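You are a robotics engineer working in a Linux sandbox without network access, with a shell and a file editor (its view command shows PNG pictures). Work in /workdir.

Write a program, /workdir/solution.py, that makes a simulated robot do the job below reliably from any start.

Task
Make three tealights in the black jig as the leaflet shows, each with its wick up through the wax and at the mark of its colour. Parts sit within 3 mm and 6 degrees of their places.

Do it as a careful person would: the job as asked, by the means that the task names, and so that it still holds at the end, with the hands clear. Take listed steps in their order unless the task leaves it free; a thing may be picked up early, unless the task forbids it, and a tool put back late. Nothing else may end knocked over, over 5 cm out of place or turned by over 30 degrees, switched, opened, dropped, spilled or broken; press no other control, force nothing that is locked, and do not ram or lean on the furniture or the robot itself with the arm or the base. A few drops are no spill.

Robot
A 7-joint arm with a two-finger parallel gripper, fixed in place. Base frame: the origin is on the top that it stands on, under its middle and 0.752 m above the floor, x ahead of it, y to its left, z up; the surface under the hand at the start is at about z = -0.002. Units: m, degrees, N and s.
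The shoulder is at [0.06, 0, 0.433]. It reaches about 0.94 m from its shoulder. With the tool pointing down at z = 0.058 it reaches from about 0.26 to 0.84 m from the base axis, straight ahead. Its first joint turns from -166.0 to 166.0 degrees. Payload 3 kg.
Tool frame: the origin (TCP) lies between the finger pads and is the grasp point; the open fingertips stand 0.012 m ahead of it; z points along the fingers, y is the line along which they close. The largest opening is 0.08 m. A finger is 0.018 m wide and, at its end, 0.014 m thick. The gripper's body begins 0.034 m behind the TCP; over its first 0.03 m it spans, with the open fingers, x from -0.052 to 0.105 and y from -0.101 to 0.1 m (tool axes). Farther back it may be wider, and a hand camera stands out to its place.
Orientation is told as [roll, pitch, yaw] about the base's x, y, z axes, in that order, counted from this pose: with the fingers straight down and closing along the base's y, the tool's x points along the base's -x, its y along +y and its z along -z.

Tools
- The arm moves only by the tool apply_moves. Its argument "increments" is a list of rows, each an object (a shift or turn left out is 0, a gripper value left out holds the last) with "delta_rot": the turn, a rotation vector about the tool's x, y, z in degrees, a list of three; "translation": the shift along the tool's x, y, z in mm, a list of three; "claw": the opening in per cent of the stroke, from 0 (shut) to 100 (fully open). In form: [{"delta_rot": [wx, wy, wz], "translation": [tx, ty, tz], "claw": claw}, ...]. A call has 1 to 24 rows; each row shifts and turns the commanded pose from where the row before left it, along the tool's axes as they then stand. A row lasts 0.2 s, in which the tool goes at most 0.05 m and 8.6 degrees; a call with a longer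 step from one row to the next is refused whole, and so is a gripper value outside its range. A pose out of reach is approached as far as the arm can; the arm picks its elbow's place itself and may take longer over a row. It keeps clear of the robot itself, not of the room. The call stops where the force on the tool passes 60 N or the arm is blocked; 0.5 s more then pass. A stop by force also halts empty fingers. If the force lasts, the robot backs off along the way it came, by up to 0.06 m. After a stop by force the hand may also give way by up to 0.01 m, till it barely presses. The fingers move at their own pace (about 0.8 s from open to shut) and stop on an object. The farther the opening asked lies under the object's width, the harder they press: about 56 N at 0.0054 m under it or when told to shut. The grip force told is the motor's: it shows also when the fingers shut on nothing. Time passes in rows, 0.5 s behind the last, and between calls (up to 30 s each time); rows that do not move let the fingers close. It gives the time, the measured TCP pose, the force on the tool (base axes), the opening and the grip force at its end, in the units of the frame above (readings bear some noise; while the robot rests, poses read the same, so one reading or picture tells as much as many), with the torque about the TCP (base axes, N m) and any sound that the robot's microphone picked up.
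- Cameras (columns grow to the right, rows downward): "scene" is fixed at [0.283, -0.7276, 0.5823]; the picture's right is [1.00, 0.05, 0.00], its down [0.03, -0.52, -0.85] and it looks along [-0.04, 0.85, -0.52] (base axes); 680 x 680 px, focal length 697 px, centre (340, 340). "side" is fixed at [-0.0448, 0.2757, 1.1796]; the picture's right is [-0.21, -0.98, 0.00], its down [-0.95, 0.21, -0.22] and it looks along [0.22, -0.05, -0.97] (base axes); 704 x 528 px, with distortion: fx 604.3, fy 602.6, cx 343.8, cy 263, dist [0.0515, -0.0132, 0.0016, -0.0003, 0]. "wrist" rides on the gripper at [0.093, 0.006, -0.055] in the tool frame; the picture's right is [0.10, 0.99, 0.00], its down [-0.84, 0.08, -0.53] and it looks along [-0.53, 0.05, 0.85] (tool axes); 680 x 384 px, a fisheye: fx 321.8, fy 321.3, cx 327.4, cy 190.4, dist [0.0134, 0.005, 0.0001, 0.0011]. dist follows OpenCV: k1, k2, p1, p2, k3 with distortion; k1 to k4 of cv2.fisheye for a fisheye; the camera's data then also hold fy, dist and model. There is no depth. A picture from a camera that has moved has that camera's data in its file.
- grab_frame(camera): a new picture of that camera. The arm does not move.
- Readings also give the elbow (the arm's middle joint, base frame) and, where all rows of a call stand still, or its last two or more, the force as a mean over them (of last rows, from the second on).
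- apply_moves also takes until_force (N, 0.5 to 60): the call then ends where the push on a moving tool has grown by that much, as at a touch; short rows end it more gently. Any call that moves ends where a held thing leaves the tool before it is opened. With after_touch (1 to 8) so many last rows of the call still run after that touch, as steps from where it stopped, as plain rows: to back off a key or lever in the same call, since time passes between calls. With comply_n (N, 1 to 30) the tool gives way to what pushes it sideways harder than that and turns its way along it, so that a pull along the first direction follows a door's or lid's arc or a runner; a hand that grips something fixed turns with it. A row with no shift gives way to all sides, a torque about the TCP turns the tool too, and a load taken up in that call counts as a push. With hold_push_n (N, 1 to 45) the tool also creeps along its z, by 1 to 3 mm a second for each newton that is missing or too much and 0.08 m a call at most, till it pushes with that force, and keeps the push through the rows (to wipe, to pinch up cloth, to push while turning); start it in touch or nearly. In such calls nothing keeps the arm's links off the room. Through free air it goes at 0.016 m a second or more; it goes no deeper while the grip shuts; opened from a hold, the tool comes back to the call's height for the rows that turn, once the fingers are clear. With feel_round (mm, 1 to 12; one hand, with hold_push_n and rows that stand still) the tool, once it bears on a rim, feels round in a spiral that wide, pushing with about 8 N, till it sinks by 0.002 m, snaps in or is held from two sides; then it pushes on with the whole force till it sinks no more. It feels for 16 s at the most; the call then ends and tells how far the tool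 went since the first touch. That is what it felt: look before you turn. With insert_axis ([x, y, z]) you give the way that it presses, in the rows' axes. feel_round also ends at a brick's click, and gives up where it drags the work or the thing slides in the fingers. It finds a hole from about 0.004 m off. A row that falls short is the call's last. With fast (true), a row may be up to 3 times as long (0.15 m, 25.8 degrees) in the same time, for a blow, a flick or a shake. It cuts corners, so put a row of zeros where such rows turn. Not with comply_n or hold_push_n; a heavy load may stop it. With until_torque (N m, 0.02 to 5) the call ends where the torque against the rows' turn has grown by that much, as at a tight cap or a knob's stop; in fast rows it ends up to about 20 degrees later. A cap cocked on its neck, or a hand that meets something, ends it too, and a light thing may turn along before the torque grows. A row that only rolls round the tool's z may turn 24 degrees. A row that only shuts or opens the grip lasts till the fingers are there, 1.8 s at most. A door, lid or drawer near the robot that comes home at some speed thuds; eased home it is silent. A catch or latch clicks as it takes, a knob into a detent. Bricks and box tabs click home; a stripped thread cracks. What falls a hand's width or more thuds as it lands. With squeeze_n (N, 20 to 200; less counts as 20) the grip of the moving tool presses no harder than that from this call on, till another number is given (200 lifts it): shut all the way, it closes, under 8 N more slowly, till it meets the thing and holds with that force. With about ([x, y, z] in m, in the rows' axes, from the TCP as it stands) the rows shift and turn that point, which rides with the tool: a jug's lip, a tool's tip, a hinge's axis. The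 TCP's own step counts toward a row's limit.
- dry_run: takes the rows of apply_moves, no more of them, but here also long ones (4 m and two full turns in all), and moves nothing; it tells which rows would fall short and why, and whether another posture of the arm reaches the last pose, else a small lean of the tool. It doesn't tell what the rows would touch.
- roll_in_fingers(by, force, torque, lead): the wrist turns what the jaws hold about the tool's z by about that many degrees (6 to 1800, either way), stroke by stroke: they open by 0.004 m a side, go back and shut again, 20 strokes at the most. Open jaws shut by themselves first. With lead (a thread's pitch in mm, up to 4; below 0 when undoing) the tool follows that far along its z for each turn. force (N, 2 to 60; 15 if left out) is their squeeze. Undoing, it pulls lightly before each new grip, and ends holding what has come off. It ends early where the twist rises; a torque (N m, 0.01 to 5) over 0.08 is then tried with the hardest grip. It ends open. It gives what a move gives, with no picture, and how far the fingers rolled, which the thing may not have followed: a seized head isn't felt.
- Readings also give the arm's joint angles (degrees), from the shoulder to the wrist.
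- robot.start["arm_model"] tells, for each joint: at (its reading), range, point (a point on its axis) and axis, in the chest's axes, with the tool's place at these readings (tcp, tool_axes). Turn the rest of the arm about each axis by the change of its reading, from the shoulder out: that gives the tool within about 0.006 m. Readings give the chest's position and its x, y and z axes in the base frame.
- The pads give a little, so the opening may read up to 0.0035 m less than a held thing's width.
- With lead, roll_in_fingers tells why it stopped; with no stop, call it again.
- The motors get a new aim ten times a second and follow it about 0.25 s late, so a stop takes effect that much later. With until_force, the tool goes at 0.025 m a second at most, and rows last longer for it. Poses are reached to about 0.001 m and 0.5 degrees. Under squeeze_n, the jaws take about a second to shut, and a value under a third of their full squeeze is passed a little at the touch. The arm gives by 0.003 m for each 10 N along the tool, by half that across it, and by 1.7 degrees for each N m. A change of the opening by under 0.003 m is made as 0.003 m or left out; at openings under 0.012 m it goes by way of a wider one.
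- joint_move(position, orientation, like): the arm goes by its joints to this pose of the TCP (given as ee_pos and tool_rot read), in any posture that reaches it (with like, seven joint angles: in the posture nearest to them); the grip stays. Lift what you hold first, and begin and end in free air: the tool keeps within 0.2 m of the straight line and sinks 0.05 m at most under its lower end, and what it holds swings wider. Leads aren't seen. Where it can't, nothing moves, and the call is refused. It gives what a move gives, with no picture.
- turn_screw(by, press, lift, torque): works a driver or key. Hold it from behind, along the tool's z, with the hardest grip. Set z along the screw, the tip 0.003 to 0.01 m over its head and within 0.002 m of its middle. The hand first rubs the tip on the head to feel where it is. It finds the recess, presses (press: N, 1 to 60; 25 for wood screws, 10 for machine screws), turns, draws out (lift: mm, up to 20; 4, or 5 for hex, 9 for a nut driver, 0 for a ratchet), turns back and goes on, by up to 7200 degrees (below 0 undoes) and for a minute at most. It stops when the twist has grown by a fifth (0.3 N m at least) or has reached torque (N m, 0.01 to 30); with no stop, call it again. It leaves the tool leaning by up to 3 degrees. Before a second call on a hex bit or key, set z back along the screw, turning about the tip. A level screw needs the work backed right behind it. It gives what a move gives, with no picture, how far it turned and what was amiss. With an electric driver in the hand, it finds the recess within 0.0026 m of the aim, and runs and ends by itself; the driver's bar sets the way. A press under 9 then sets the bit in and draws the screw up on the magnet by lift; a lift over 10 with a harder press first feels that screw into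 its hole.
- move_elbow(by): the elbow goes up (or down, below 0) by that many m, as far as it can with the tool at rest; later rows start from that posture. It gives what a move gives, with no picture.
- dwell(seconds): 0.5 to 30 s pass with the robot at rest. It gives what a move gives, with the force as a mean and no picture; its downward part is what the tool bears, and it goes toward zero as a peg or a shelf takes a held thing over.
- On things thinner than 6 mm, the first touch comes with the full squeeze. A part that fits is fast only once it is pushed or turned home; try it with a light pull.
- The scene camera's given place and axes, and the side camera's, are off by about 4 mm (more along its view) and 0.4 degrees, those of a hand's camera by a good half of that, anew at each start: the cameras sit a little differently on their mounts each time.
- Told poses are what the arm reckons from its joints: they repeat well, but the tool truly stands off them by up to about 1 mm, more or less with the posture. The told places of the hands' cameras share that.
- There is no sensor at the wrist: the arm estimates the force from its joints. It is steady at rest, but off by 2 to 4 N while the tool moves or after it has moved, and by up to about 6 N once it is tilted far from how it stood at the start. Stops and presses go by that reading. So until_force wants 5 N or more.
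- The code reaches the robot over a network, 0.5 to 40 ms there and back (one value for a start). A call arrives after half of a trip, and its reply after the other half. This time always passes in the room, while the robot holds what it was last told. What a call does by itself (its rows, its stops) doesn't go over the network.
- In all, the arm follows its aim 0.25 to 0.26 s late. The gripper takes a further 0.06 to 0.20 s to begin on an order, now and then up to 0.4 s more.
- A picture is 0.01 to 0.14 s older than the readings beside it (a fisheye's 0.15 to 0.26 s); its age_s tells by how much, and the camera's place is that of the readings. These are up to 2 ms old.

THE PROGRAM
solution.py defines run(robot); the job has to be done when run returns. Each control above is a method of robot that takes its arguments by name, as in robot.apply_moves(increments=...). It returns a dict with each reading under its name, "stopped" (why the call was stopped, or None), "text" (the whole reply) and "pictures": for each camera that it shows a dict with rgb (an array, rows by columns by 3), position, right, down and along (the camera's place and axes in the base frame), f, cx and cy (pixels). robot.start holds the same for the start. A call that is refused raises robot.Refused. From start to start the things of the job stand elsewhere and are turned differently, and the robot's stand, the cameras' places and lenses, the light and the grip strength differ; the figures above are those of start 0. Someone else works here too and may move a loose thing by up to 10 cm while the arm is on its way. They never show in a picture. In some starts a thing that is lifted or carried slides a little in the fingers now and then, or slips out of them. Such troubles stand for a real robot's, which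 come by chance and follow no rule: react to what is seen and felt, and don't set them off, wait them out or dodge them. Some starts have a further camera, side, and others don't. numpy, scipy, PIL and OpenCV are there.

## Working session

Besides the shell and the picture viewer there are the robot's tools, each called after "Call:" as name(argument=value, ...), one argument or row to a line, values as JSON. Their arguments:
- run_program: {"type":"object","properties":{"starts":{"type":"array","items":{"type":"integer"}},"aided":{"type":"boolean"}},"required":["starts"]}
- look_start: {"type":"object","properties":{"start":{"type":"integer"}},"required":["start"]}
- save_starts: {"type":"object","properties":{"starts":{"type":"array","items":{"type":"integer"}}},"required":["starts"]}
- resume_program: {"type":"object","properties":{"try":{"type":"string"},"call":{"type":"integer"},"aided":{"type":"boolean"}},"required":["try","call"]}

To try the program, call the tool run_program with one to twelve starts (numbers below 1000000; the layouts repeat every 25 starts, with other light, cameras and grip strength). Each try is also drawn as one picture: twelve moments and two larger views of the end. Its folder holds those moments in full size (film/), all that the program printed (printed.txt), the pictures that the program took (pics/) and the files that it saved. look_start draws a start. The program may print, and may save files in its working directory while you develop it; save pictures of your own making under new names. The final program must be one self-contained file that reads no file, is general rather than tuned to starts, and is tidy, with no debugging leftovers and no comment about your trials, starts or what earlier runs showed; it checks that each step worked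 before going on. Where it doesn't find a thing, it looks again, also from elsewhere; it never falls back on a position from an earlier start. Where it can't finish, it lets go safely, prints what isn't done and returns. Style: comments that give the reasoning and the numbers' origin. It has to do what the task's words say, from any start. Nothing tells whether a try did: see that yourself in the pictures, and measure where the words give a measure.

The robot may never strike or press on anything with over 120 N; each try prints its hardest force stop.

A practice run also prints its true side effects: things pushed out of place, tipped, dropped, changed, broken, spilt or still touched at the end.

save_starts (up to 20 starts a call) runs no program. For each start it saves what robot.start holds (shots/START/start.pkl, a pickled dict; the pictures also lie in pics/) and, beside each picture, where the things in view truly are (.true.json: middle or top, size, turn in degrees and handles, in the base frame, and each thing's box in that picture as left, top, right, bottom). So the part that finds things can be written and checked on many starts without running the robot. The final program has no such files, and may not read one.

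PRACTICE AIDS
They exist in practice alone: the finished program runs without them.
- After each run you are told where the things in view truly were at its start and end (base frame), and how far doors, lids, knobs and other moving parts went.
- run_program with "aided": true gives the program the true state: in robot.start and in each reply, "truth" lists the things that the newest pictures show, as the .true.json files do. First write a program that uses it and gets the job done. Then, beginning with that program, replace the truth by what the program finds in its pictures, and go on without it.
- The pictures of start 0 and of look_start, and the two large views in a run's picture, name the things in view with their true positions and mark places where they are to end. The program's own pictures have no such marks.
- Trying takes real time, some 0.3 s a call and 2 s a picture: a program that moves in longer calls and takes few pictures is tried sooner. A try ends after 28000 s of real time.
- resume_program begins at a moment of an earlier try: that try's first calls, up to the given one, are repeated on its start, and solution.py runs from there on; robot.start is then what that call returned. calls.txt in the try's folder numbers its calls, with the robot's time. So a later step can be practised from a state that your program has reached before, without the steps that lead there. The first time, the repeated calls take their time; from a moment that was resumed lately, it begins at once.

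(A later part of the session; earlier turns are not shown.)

View /workdir/my/b.png

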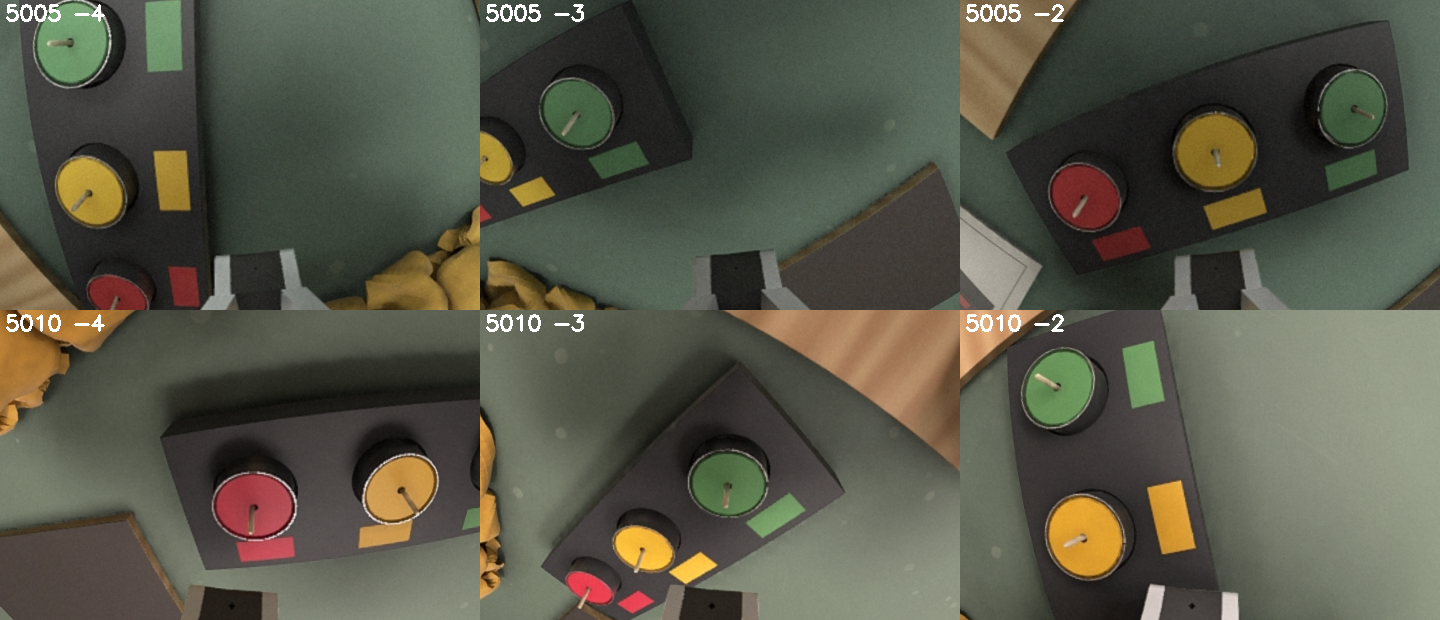

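Call:
run_program(
  starts=[5012,5013,5014,5015,5016,5017,5018,5019,5020,5021,5022,5023],
)

```text
start 5012: the program ran to its end; ended at 578 s after 416 calls; force stops 0; side effects: none; picture: runs/038_start5012/film.png
truly, at the start (base frame, m): wicking jig middle [0.321, 0.148, 0.011], turned 82.0 degrees; steel candle cup middle [0.194, 0.529, 0.022], turned 101.0 degrees; waxed wick middle [0.124, 0.382, 0.019], turned -112.0 degrees; red wax blank middle [0.433, -0.184, 0.021], turned -41.0 degrees; steel candle cup middle [0.234, 0.467, 0.022], turned -174.0 degrees; waxed wick middle [0.269, 0.386, 0.03], turned 55.0 degrees; yellow wax blank middle [0.249, -0.128, 0.021], turned 16.0 degrees; steel candle cup middle [0.363, 0.469, 0.022], turned -43.0 degrees; waxed wick middle [0.341, 0.374, 0.03], turned -83.0 degrees; green wax blank middle [0.443, -0.054, 0.021], turned -106.0 degrees; cup and wick board middle [0.281, 0.45, 0.004], turned -89.0 degrees; mould half middle [0.301, 0.712, 0.045], turned -102.0 degrees; mould half middle [0.533, 0.643, 0.045], turned -109.0 degrees; yellow t-shirt middle [0.563, 0.256, 0.044], its own corners (two of the hem, then the upper outer ends) [[0.463, 0.291, 0.0], [0.495, 0.275, 0.0], [0.469, 0.21, 0.029], [0.469, 0.224, 0.002]], the middle of its top edge [0.623, 0.238, 0.077], 12% lying open
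truly, at the end (base frame, m): wicking jig middle [0.322, 0.148, 0.011], turned 82.0 degrees; steel candle cup middle [0.314, 0.149, 0.026], turned 86.0 degrees; waxed wick middle [0.322, 0.22, 0.036], turned -56.0 degrees; red wax blank middle [0.305, 0.077, 0.027], turned 155.0 degrees; steel candle cup middle [0.304, 0.077, 0.026], turned -39.0 degrees; waxed wick middle [0.314, 0.149, 0.036], turned 98.0 degrees; yellow wax blank middle [0.314, 0.149, 0.027], turned 45.0 degrees; steel candle cup middle [0.323, 0.22, 0.026], turned -56.0 degrees; waxed wick middle [0.305, 0.077, 0.036], turned -99.0 degrees; green wax blank middle [0.322, 0.22, 0.027], turned 29.0 degrees; yellow t-shirt middle [0.563, 0.256, 0.044], its own corners (two of the hem, then the upper outer ends) [[0.463, 0.291, 0.0], [0.495, 0.275, 0.0], [0.469, 0.21, 0.029], [0.469, 0.224, 0.002]], the middle of its top edge [0.623, 0.238, 0.077], 12% lying open
All three tealights are made.

start 5013: the program ran to its end; ended at 583 s after 430 calls; force stops 0; side effects: none; picture: runs/038_start5013/film.png
truly, at the start (base frame, m): wicking jig middle [0.467, 0.112, 0.005], turned 90.0 degrees; steel candle cup middle [0.632, 0.384, 0.004], turned -64.0 degrees; waxed wick middle [0.565, 0.303, 0.012], turned 178.0 degrees; red wax blank middle [0.764, 0.121, 0.013], turned -8.0 degrees; steel candle cup middle [0.257, -0.056, 0.015], turned 19.0 degrees; waxed wick middle [0.769, 0.251, 0.023], turned -59.0 degrees; yellow wax blank middle [0.353, -0.22, 0.013], turned 176.0 degrees; steel candle cup middle [0.787, 0.351, 0.015], turned 21.0 degrees; waxed wick middle [0.697, 0.174, 0.023], turned 55.0 degrees; green wax blank middle [0.352, -0.064, 0.013], turned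 -107.0 degrees
truly, at the end (base frame, m): wicking jig middle [0.467, 0.112, 0.005], turned 90.0 degrees; steel candle cup middle [0.458, 0.112, 0.02], turned 42.0 degrees; waxed wick middle [0.459, 0.184, 0.029], turned -75.0 degrees; red wax blank middle [0.459, 0.039, 0.021], turned 126.0 degrees; steel candle cup middle [0.459, 0.039, 0.02], turned 70.0 degrees; waxed wick middle [0.458, 0.112, 0.029], turned -62.0 degrees; yellow wax blank middle [0.458, 0.112, 0.021], turned 42.0 degrees; steel candle cup middle [0.458, 0.184, 0.02], turned -37.0 degrees; waxed wick middle [0.459, 0.039, 0.029], turned -67.0 degrees; green wax blank middle [0.458, 0.184, 0.021], turned -33.0 degrees; mould half middle [0.65, 0.05, 0.044], turned -18.0 degrees; wax blank board middle [0.307, -0.102, -0.003], turned -133.0 degrees
All three tealights are made.

start 5014: the program ran to its end; ended at 609 s after 422 calls; force stops 0; side effects: none; picture: runs/038_start5014/film.png
truly, at the start (base frame, m): wicking jig middle [0.258, 0.126, 0.007], turned 154.0 degrees; steel candle cup middle [0.264, 0.36, 0.017], turned -9.0 degrees; waxed wick middle [0.188, 0.371, 0.014], turned -87.0 degrees; red wax blank middle [0.434, 0.5, 0.016], turned -55.0 degrees; steel candle cup middle [0.171, -0.204, 0.017], turned -97.0 degrees; waxed wick middle [0.382, 0.436, 0.026], turned 127.0 degrees; yellow wax blank middle [0.26, -0.097, 0.016], turned -17.0 degrees; steel candle cup middle [0.338, -0.213, 0.017], turned -49.0 degrees; waxed wick middle [0.416, 0.309, 0.026], turned -142.0 degrees; green wax blank middle [0.339, 0.463, 0.016], turned -2.0 degrees; cup and wick board middle [0.34, 0.406, -0.001], turned -91.0 degrees; mould half middle [0.628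, 0.356, 0.044], turned 46.0 degrees; mould half middle [0.068, 0.554, 0.044], turned 61.0 degrees; yellow t-shirt middle [0.58, 0.133, 0.039], its own corners (two of the hem, then the upper outer ends) [[0.488, 0.186, -0.005], [0.516, 0.165, -0.005], [0.479, 0.105, 0.024], [0.482, 0.118, -0.003]], the middle of its top edge [0.635, 0.105, 0.072], 12% lying open
truly, at the end (base frame, m): wicking jig middle [0.258, 0.126, 0.007], turned 154.0 degrees; steel candle cup middle [0.254, 0.118, 0.022], turned -25.0 degrees; waxed wick middle [0.255, 0.119, 0.032], turned -117.0 degrees; red wax blank middle [0.321, 0.086, 0.023], turned -119.0 degrees; steel candle cup middle [0.321, 0.087, 0.022], turned -67.0 degrees; waxed wick middle [0.189, 0.15, 0.032], turned 112.0 degrees; yellow wax blank middle [0.254, 0.118, 0.023], turned 59.0 degrees; steel candle cup middle [0.188, 0.15, 0.022], turned 115.0 degrees; waxed wick middle [0.321, 0.086, 0.032], turned 128.0 degrees; green wax blank middle [0.188, 0.15, 0.023], turned -47.0 degrees; yellow t-shirt middle [0.58, 0.133, 0.039], its own corners (two of the hem, then the upper outer ends) [[0.488, 0.186, -0.005], [0.516, 0.165, -0.005], [0.479, 0.105, 0.024], [0.482, 0.118, -0.003]], the middle of its top edge [0.635, 0.105, 0.072], 12% lying open; cup and wick board middle [0.34, 0.406, -0.001], turned -91.0 degrees; mould half middle [0.628, 0.356, 0.044], turned 46.0 degrees
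All three tealights are made.

start 5015: the program ran to its end; ended at 629 s after 457 calls; force stops 0; side effects: none; picture: runs/038_start5015/film.png
truly, at the start (base frame, m): wicking jig middle [0.33, 0.473, 0.009], turned -178.0 degrees; steel candle cup middle [0.239, 0.106, 0.019], turned 101.0 degrees; waxed wick middle [0.199, 0.574, 0.027], turned 90.0 degrees; red wax blank middle [0.34, 0.228, 0.018], turned 112.0 degrees; steel candle cup middle [0.275, 0.585, 0.019], turned 172.0 degrees; waxed wick middle [0.29, 0.781, 0.027], turned 99.0 degrees; yellow wax blank middle [0.298, 0.264, 0.018], turned 123.0 degrees; steel candle cup middle [0.365, 0.555, 0.019], turned 100.0 degrees; waxed wick middle [0.433, 0.613, 0.027], turned -33.0 degrees; green wax blank middle [0.192, 0.779, 0.018], turned 123.0 degrees; cup and wick board middle [0.306, 0.684, 0.003], turned -91.0 degrees; yellow t-shirt middle [0.578, 0.475, 0.043], its own corners (two of the hem, then the upper outer ends) [[0.48, 0.517, -0.001], [0.511, 0.499, -0.001], [0.481, 0.435, 0.028], [0.482, 0.449, 0.001]], the middle of its top edge [0.636, 0.453, 0.076], 12% lying open; wax blank board middle [0.299, 0.156, 0.003], turned -94.0 degrees
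truly, at the end (base frame, m): wicking jig middle [0.33, 0.473, 0.009], turned -178.0 degrees; steel candle cup middle [0.263, 0.463, 0.023], turned -73.0 degrees; waxed wick middle [0.33, 0.466, 0.032], turned -106.0 degrees; red wax blank middle [0.396, 0.467, 0.024], turned -15.0 degrees; steel candle cup middle [0.33, 0.465, 0.023], turned 157.0 degrees; waxed wick middle [0.263, 0.462, 0.032], turned 83.0 degrees; yellow wax blank middle [0.33, 0.465, 0.024], turned -45.0 degrees; steel candle cup middle [0.397, 0.468, 0.023], turned -48.0 degrees; waxed wick middle [0.396, 0.467, 0.032], turned 115.0 degrees; green wax blank middle [0.263, 0.463, 0.024], turned 91.0 degrees; wax blank board middle [0.299, 0.156, 0.003], turned -94.0 degrees
Pocket 3: the cup slipped out of the fingers.
All three tealights are made.

start 5016: the program ran to its end; ended at 561 s after 419 calls; force stops 0; side effects: none; picture: runs/038_start5016/film.png
truly, at the start (base frame, m): wicking jig middle [0.183, -0.221, 0.008], turned 133.0 degrees; steel candle cup middle [0.352, 0.06, 0.019], turned -81.0 degrees; waxed wick middle [0.27, 0.063, 0.016], turned 82.0 degrees; red wax blank middle [-0.082, -0.312, 0.017], turned -169.0 degrees; steel candle cup middle [0.146, -0.337, 0.019], turned 102.0 degrees; waxed wick middle [0.477, 0.039, 0.026], turned -158.0 degrees; yellow wax blank middle [0.562, -0.042, 0.017], turned -77.0 degrees; steel candle cup middle [0.404, -0.049, 0.019], turned -87.0 degrees; waxed wick middle [0.428, -0.132, 0.026], turned -87.0 degrees; green wax blank middle [-0.06, -0.445, 0.017], turned -112.0 degrees; cup and wick board middle [0.459, -0.015, 0.002], turned -139.0 degrees; mould half middle [0.766, -0.13, 0.047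], turned 157.0 degrees
truly, at the end (base frame, m): wicking jig middle [0.183, -0.221, 0.008], turned 134.0 degrees; steel candle cup middle [0.178, -0.227, 0.023], turned 172.0 degrees; red wax blank middle [0.225, -0.276, 0.023], turned 152.0 degrees; steel candle cup middle [0.13, -0.177, 0.023], turned 78.0 degrees; waxed wick middle [0.225, -0.276, 0.032], turned 122.0 degrees; yellow wax blank middle [0.178, -0.227, 0.023], turned -151.0 degrees; steel candle cup middle [0.225, -0.276, 0.023], turned -159.0 degrees; waxed wick middle [0.178, -0.227, 0.032], turned -134.0 degrees; green wax blank middle [0.13, -0.176, 0.023], turned 156.0 degrees; yellow t-shirt middle [0.461, -0.347, 0.042], its own corners (two of the hem, then the upper outer ends) [[0.425, -0.247, -0.002], [0.433, -0.282, -0.002], [0.366, -0.303, 0.027], [0.377, -0.295, 0.0]], the middle of its top edge [0.485, -0.405, 0.075], 12% lying open; tealight leaflet middle [0.136, -0.623, 0.129], turned -135.0 degrees; wax blank board middle [-0.007, -0.348, 0.002], turned -130.0 degrees
All three tealights are made.

start 5017: the program ran to its end; ended at 545 s after 411 calls; force stops 0; side effects: none; picture: runs/038_start5017/film.png
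truly, at the start (base frame, m): wicking jig middle [0.26, 0.33, 0.007], turned 3.0 degrees; steel candle cup middle [0.18, 0.71, 0.018], turned -50.0 degrees; waxed wick middle [0.115, 0.549, 0.014], turned -88.0 degrees; red wax blank middle [0.384, 0.583, 0.016], turned -16.0 degrees; steel candle cup middle [0.365, 0.71, 0.018], turned 127.0 degrees; waxed wick middle [0.25, 0.665, 0.025], turned -166.0 degrees; yellow wax blank middle [0.365, 0.054, 0.016], turned -11.0 degrees; steel candle cup middle [0.245, 0.175, 0.018], turned -175.0 degrees; waxed wick middle [0.274, 0.592, 0.025], turned 9.0 degrees; green wax blank middle [0.274, 0.01, 0.016], turned -12.0 degrees; mould half middle [-0.011, 0.75, 0.041], turned 57.0 degrees
truly, at the end (base frame, m): wicking jig middle [0.26, 0.33, 0.007], turned 3.0 degrees; steel candle cup middle [0.259, 0.337, 0.021], turned -143.0 degrees; waxed wick middle [0.259, 0.337, 0.03], turned -73.0 degrees; red wax blank middle [0.193, 0.334, 0.022], turned 45.0 degrees; steel candle cup middle [0.193, 0.334, 0.021], turned 49.0 degrees; waxed wick middle [0.326, 0.341, 0.03], turned 121.0 degrees; yellow wax blank middle [0.26, 0.337, 0.022], turned -24.0 degrees; steel candle cup middle [0.326, 0.341, 0.021], turned 179.0 degrees; waxed wick middle [0.194, 0.334, 0.03], turned 54.0 degrees; green wax blank middle [0.325, 0.341, 0.022], turned 31.0 degrees; wax blank board middle [0.303, 0.069, 0.001], turned -87.0 degrees; yellow t-shirt middle [0.549, 0.426, 0.041], its own corners (two of the hem, then the upper outer ends) [[0.449, 0.462, -0.003], [0.481, 0.446, -0.003], [0.454, 0.381, 0.026], [0.455, 0.394, -0.001]], the middle of its top edge [0.608, 0.408, 0.074], 12% lying open
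All three tealights are made.

start 5018: the program ran to its end; ended at 550 s after 409 calls; force stops 0; side effects: none; picture: runs/038_start5018/film.png
truly, at the start (base frame, m): wicking jig middle [0.289, 0.388, 0.009], turned -31.0 degrees; steel candle cup middle [0.328, 0.083, 0.02], turned -48.0 degrees; waxed wick middle [0.126, 0.539, 0.016], turned 153.0 degrees; red wax blank middle [0.226, 0.178, 0.018], turned 161.0 degrees; steel candle cup middle [0.236, 0.598, 0.02], turned 119.0 degrees; waxed wick middle [0.265, 0.636, 0.027], turned 69.0 degrees; yellow wax blank middle [0.282, 0.753, 0.018], turned -31.0 degrees; steel candle cup middle [0.428, 0.566, 0.02], turned -90.0 degrees; waxed wick middle [0.358, 0.586, 0.027], turned -167.0 degrees; green wax blank middle [0.279, -0.042, 0.018], turned 75.0 degrees
truly, at the end (base frame, m): wicking jig middle [0.289, 0.387, 0.009], turned -30.0 degrees; steel candle cup middle [0.233, 0.429, 0.023], turned 43.0 degrees; waxed wick middle [0.351, 0.36, 0.032], turned 64.0 degrees; red wax blank middle [0.234, 0.429, 0.024], turned -158.0 degrees; steel candle cup middle [0.351, 0.359, 0.023], turned 104.0 degrees; waxed wick middle [0.292, 0.393, 0.032], turned 69.0 degrees; yellow wax blank middle [0.293, 0.394, 0.024], turned 149.0 degrees; steel candle cup middle [0.293, 0.394, 0.023], turned 152.0 degrees; waxed wick middle [0.233, 0.429, 0.032], turned -77.0 degrees; green wax blank middle [0.351, 0.359, 0.024], turned 114.0 degrees; wax blank board middle [0.308, 0.051, 0.002], turned -94.0 degrees
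All three tealights are made.

start 5019: the program ran to its end; ended at 550 s after 394 calls; force stops 0; side effects: none; picture: runs/038_start5019/film.png
truly, at the start (base frame, m): wicking jig middle [0.496, 0.156, 0.005], turned -36.0 degrees; steel candle cup middle [0.573, 0.473, 0.004], turned 168.0 degrees; waxed wick middle [0.278, 0.015, 0.023], turned 83.0 degrees; red wax blank middle [0.69, 0.451, 0.014], turned -135.0 degrees; steel candle cup middle [0.723, 0.204, 0.015], turned 59.0 degrees; waxed wick middle [0.394, -0.012, 0.023], turned -129.0 degrees; yellow wax blank middle [0.755, 0.35, 0.014], turned -175.0 degrees; steel candle cup middle [0.432, -0.04, 0.015], turned -36.0 degrees; waxed wick middle [0.756, 0.234, 0.023], turned 72.0 degrees; green wax blank middle [0.663, 0.31, 0.014], turned -63.0 degrees; cup and wick board middle [0.333, -0.033, -0.002], turned -131.0 degrees; yellow t-shirt middle [0.757, -0.007, 0.039], its own corners (two of the hem, then the upper outer ends) [[0.71, 0.088, -0.006], [0.722, 0.055, -0.006], [0.657, 0.026, 0.023], [0.667, 0.036, -0.003]], the middle of its top edge [0.787, -0.061, 0.071], 12% lying open; wax blank board middle [0.677, 0.329, -0.002], turned -142.0 degrees
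truly, at the end (base frame, m): wicking jig middle [0.496, 0.156, 0.005], turned -36.0 degrees; steel candle cup middle [0.5, 0.162, 0.019], turned -102.0 degrees; waxed wick middle [0.5, 0.161, 0.028], turned 114.0 degrees; red wax blank middle [0.446, 0.201, 0.02], turned 125.0 degrees; steel candle cup middle [0.554, 0.122, 0.019], turned -2.0 degrees; waxed wick middle [0.446, 0.201, 0.028], turned 7.0 degrees; yellow wax blank middle [0.5, 0.162, 0.02], turned 64.0 degrees; steel candle cup middle [0.446, 0.202, 0.019], turned -25.0 degrees; waxed wick middle [0.554, 0.123, 0.028], turned -64.0 degrees; green wax blank middle [0.554, 0.122, 0.02], turned 13.0 degrees; cup and wick board middle [0.333, -0.033, -0.002], turned -131.0 degrees
All three tealights are made.

start 5020: the program ran to its end; ended at 611 s after 451 calls; force stops 0; side effects: none; picture: runs/038_start5020/film.png
truly, at the start (base frame, m): wicking jig middle [0.299, 0.349, 0.002], turned 3.0 degrees; steel candle cup middle [0.215, 0.019, 0.012], turned 99.0 degrees; waxed wick middle [0.101, 0.548, 0.009], turned -40.0 degrees; red wax blank middle [0.352, 0.774, 0.011], turned 98.0 degrees; steel candle cup middle [0.34, 0.573, 0.002], turned -167.0 degrees; waxed wick middle [0.23, 0.767, 0.02], turned 125.0 degrees; yellow wax blank middle [0.171, 0.718, 0.011], turned 56.0 degrees; steel candle cup middle [0.361, 0.135, 0.012], turned -160.0 degrees; waxed wick middle [0.283, 0.706, 0.02], turned -69.0 degrees; green wax blank middle [0.211, 0.197, 0.011], turned 69.0 degrees; tealight leaflet middle [0.531, 0.084, 0.123], turned -88.0 degrees; yellow t-shirt middle [0.519, 0.465, 0.036], its own corners (two of the hem, then the upper outer ends) [[0.42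, 0.503, -0.008], [0.452, 0.486, -0.008], [0.423, 0.422, 0.021], [0.424, 0.435, -0.006]], the middle of its top edge [0.578, 0.445, 0.069], 12% lying open; wax blank board middle [0.262, 0.106, -0.004], turned -88.0 degrees; mould half middle [0.456, 0.639, 0.043], turned -46.0 degrees
truly, at the end (base frame, m): wicking jig middle [0.299, 0.349, 0.002], turned 3.0 degrees; steel candle cup middle [0.364, 0.36, 0.016], turned -54.0 degrees; waxed wick middle [0.364, 0.36, 0.025], turned -162.0 degrees; red wax blank middle [0.234, 0.354, 0.017], turned -45.0 degrees; steel candle cup middle [0.234, 0.354, 0.016], turned -47.0 degrees; waxed wick middle [0.299, 0.356, 0.025], turned -25.0 degrees; yellow wax blank middle [0.299, 0.356, 0.017], turned -49.0 degrees; steel candle cup middle [0.299, 0.357, 0.016], turned -100.0 degrees; waxed wick middle [0.234, 0.354, 0.025], turned -129.0 degrees; green wax blank middle [0.364, 0.36, 0.017], turned -110.0 degrees; wax blank board middle [0.262, 0.106, -0.004], turned -88.0 degrees; yellow t-shirt middle [0.519, 0.465, 0.036], its own corners (two of the hem, then the upper outer ends) [[0.42, 0.503, -0.008], [0.452, 0.486, -0.008], [0.423, 0.422, 0.021], [0.424, 0.435, -0.006]], the middle of its top edge [0.578, 0.445, 0.069], 12% lying open; tealight leaflet middle [0.531, 0.084, 0.123], turned -88.0 degrees
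Pocket 1: the wax has been moved.
All three tealights are made.

start 5021: the program ran to its end; ended at 1042 s after 702 calls; force stops 0; side effects: none; picture: runs/038_start5021/film.png
truly, at the start (base frame, m): wicking jig middle [0.395, 0.358, 0.008], turned -28.0 degrees; steel candle cup middle [0.287, 0.549, 0.017], turned 92.0 degrees; waxed wick middle [0.22, 0.67, -0.001], turned 85.0 degrees; red wax blank middle [0.337, 0.227, 0.016], turned 56.0 degrees; steel candle cup middle [0.288, 0.246, 0.017], turned 20.0 degrees; waxed wick middle [0.365, 0.633, 0.026], turned 56.0 degrees; yellow wax blank middle [0.407, 0.727, 0.016], turned 32.0 degrees; steel candle cup middle [0.46, 0.719, 0.017], turned 155.0 degrees; waxed wick middle [0.447, 0.548, 0.026], turned 161.0 degrees; green wax blank middle [0.403, 0.174, 0.016], turned -141.0 degrees; mould half middle [0.141, 0.46, 0.048], turned 99.0 degrees
truly, at the end (base frame, m): wicking jig middle [0.395, 0.358, 0.008], turned -28.0 degrees; steel candle cup middle [0.463, 0.332, 0.023], turned -22.0 degrees; waxed wick middle [0.462, 0.331, 0.032], turned -40.0 degrees; red wax blank middle [0.334, 0.398, 0.024], turned 71.0 degrees; steel candle cup middle [0.334, 0.399, 0.023], turned 11.0 degrees; waxed wick middle [0.398, 0.365, 0.032], turned -123.0 degrees; yellow wax blank middle [0.399, 0.365, 0.024], turned -148.0 degrees; steel candle cup middle [0.398, 0.365, 0.023], turned -35.0 degrees; waxed wick middle [0.334, 0.399, 0.032], turned 132.0 degrees; green wax blank middle [0.462, 0.332, 0.024], turned 98.0 degrees; wax blank board middle [0.317, 0.122, 0.0], turned -101.0 degrees; mould half middle [0.141, 0.46, 0.048], turned 99.0 degrees; tealight leaflet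 middle [0.594, 0.071, 0.127], turned -95.0 degrees
All three tealights are made.

start 5022: the program ran to its end; ended at 594 s after 435 calls; force stops 0; side effects: none; picture: runs/038_start5022/film.png
truly, at the start (base frame, m): wicking jig middle [0.344, 0.22, 0.011], turned -147.0 degrees; steel candle cup middle [0.452, 0.362, 0.021], turned 68.0 degrees; waxed wick middle [0.208, 0.458, 0.018], turned -42.0 degrees; red wax blank middle [0.313, 0.372, 0.02], turned 150.0 degrees; steel candle cup middle [0.366, -0.063, 0.021], turned -63.0 degrees; waxed wick middle [0.403, 0.541, 0.029], turned -9.0 degrees; yellow wax blank middle [0.492, 0.575, 0.02], turned -86.0 degrees; steel candle cup middle [0.261, -0.078, 0.021], turned 117.0 degrees; waxed wick middle [0.443, 0.507, 0.029], turned 9.0 degrees; green wax blank middle [0.273, 0.012, 0.02], turned -17.0 degrees; cup and wick board middle [0.394, 0.469, 0.005], turned -91.0 degrees
truly, at the end (base frame, m): wicking jig middle [0.344, 0.22, 0.011], turned -147.0 degrees; steel candle cup middle [0.293, 0.178, 0.024], turned -178.0 degrees; waxed wick middle [0.401, 0.248, 0.033], turned -140.0 degrees; red wax blank middle [0.402, 0.248, 0.025], turned 150.0 degrees; steel candle cup middle [0.348, 0.213, 0.024], turned 145.0 degrees; waxed wick middle [0.293, 0.178, 0.033], turned -158.0 degrees; yellow wax blank middle [0.347, 0.213, 0.025], turned 32.0 degrees; steel candle cup middle [0.402, 0.248, 0.024], turned 149.0 degrees; waxed wick middle [0.347, 0.213, 0.033], turned -7.0 degrees; green wax blank middle [0.293, 0.178, 0.025], turned 59.0 degrees; yellow t-shirt middle [0.619, 0.217, 0.045], its own corners (two of the hem, then the upper outer ends) [[0.527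, 0.27, 0.001], [0.556, 0.248, 0.001], [0.518, 0.189, 0.03], [0.521, 0.202, 0.003]], the middle of its top edge [0.674, 0.189, 0.078], 12% lying open; cup and wick board middle [0.394, 0.469, 0.005], turned -91.0 degrees
Pocket 3: the wick slipped out of the fingers.
All three tealights are made.

start 5023: the program ran to its end; ended at 594 s after 416 calls; force stops 0; side effects: none; picture: runs/038_start5023/film.png
truly, at the start (base frame, m): wicking jig middle [0.322, -0.108, 0.009], turned 118.0 degrees; steel candle cup middle [0.174, -0.249, 0.019], turned 8.0 degrees; waxed wick middle [0.32, 0.173, 0.027], turned -84.0 degrees; red wax blank middle [0.552, 0.204, 0.018], turned 165.0 degrees; steel candle cup middle [0.028, -0.331, 0.019], turned 96.0 degrees; waxed wick middle [0.431, 0.176, 0.027], turned 175.0 degrees; yellow wax blank middle [0.438, 0.27, 0.018], turned -91.0 degrees; steel candle cup middle [0.573, 0.151, 0.019], turned -152.0 degrees; waxed wick middle [0.548, -0.01, 0.016], turned -24.0 degrees; green wax blank middle [0.059, -0.215, 0.018], turned -110.0 degrees; yellow t-shirt middle [0.527, -0.232, 0.043], its own corners (two of the hem, then the upper outer ends) [[0.48, -0.137, -0.001], [0.492, -0.171, -0.001], [0.427, -0.199, 0.028], [0.437, -0.189, 0.001]], the middle of its top edge [0.557, -0.287, 0.076], 12% lying open; cup and wick board middle [0.461, 0.146, 0.003], turned -129.0 degrees; mould half middle [0.738, 0.13, 0.046], turned -108.0 degrees
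truly, at the end (base frame, m): wicking jig middle [0.322, -0.108, 0.009], turned 118.0 degrees; steel candle cup middle [0.284, -0.053, 0.023], turned 54.0 degrees; waxed wick middle [0.316, -0.111, 0.032], turned -127.0 degrees; red wax blank middle [0.346, -0.169, 0.024], turned 165.0 degrees; steel candle cup middle [0.316, -0.112, 0.023], turned 174.0 degrees; waxed wick middle [0.346, -0.169, 0.032], turned 161.0 degrees; yellow wax blank middle [0.316, -0.111, 0.024], turned 142.0 degrees; steel candle cup middle [0.347, -0.169, 0.023], turned 24.0 degrees; waxed wick middle [0.284, -0.054, 0.032], turned -52.0 degrees; green wax blank middle [0.283, -0.053, 0.024], turned -30.0 degrees; yellow t-shirt middle [0.527, -0.232, 0.043], its own corners (two of the hem, then the upper outer ends) [[0.48, -0.137, -0.001], [0.492, -0.171, -0.001], [0.427, -0.199, 0.028], [0.437, -0.189, 0.001]], the middle of its top edge [0.557, -0.287, 0.076], 12% lying open
All three tealights are made.
```

```bash
cd /workdir && cat > my/t44.py <<'EOF'
import sys,glob,os,cv2,numpy as np
ims=[]
for s in range(5012,5024):
    run=f'038_start{s}'
    F=sorted(glob.glob(f'/workdir/runs/{run}/pics/*_wrist.png'),key=lambda f:int(os.path.basename(f).split('_')[0]))
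    best=None
    for f in F[-8:-1]:
        im=cv2.imread(f)[10:340,70:590]
        h=cv2.cvtColor(im,cv2.COLOR_BGR2HSV).astype(int)
        H,S,V=h[...,0],h[...,1],h[...,2]
        r=(((H<6)|(H>170))&(S>140)&(V>70)).sum(); g=((H>45)&(H<80)&(S>95)&(V>70)).sum()
        sc=min(r,g)
        if best is None or sc>best[0]: best=(sc,im.copy())
    im=cv2.resize(best[1],(416,264)); cv2.putText(im,str(s),(5,20),0,.7,(255,255,255),2); ims.append(im)
cv2.imwrite('/workdir/my/c.png',np.vstack([np.hstack(ims[i:i+4]) for i in range(0,12,4)]))
EOF
python3 my/t44.py; python3 -m pyflakes solution.py 2>/dev/null; grep -nE "open\(|truth|pickle|imwrite|np\.save|np\.load|start [0-9]|trial" solution.py; md5sum solution.py runs/038_start5012/solution.py; sed -n 1,40p solution.py
```

```text
1235:    def open(self, gap):
1242:        self.open(0.0)
1766:        arm.open(over.gap)
1791:        if not arm.open(width + SPARE):
1792:            arm.open(arm.gap - 4 * MM)  # they spread against something, and mustn't lift it
1942:        arm.open(STROKE)
8ba51891ba5267ea8e170048bac576ed  solution.py
8ba51891ba5267ea8e170048bac576ed  runs/038_start5012/solution.py
"""Make three tealights in the black jig.

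The leaflet's steps are: a cup into each pocket, a wick into each cup, and then over
each wick the wax blank that has the colour of the pocket's mark.

Everything is found with the wrist camera. A sweep round the base gives the jig,
a map of the room and the rough places of the parts. Outlines of the known shapes
are fitted to the edges in several pictures, which also calibrates the camera on
its bracket. Each part is measured again just before it is gripped, once more in
the fingers over its pocket, and a last time after it has been let go. A part that
has been moved or has slipped is searched for, stood up if it lies, and taken anew.

Lengths are in metres and angles in radians, unless a name or comment says otherwise.
"""
from collections import Counter
from contextlib import suppress
from copy import copy
from dataclasses import dataclass, replace
from functools import lru_cache
from itertools import combinations, islice

import cv2
import numpy as np
from scipy import ndimage
from scipy.linalg import block_diag
from scipy.optimize import least_squares
from scipy.spatial.transform import Rotation

MM = 0.001
DEG = np.pi / 180
UP = np.array([0.0, 0.0, 1.0])
TOOL_DOWN = np.diag([-1.0, 1.0, -1.0])  # the tool's axes at roll = pitch = yaw = 0
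SHOULDER = np.array([0.06, 0.0, 0.0])   # foot of the first joint's axis
STROKE = 80 * MM
FINGERTIP = 12 * MM                     # ahead of the TCP

# The robot's own stand, measured in rectified pictures: a raised plate and a pole on it.
PLATE = np.array([[-0.2, -0.135, 0.068], [0.15, 0.217, 0.102]])
POLE, POLE_RADIUS, COLUMN_RADIUS = np.array([-0.165, 0.17]), 0.045, 0.07
```

View /workdir/my/c.png

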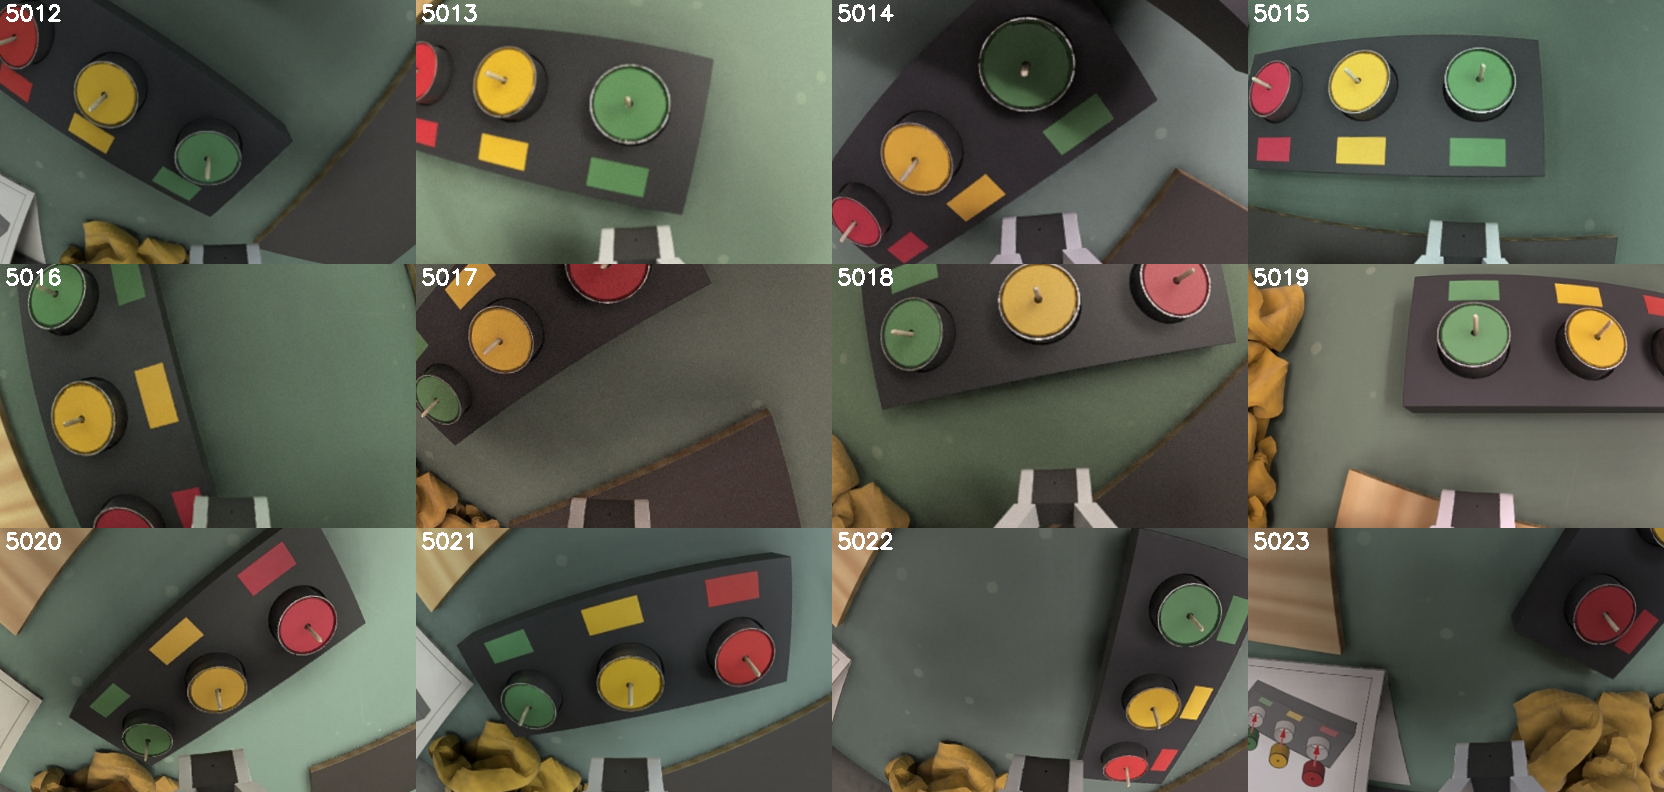

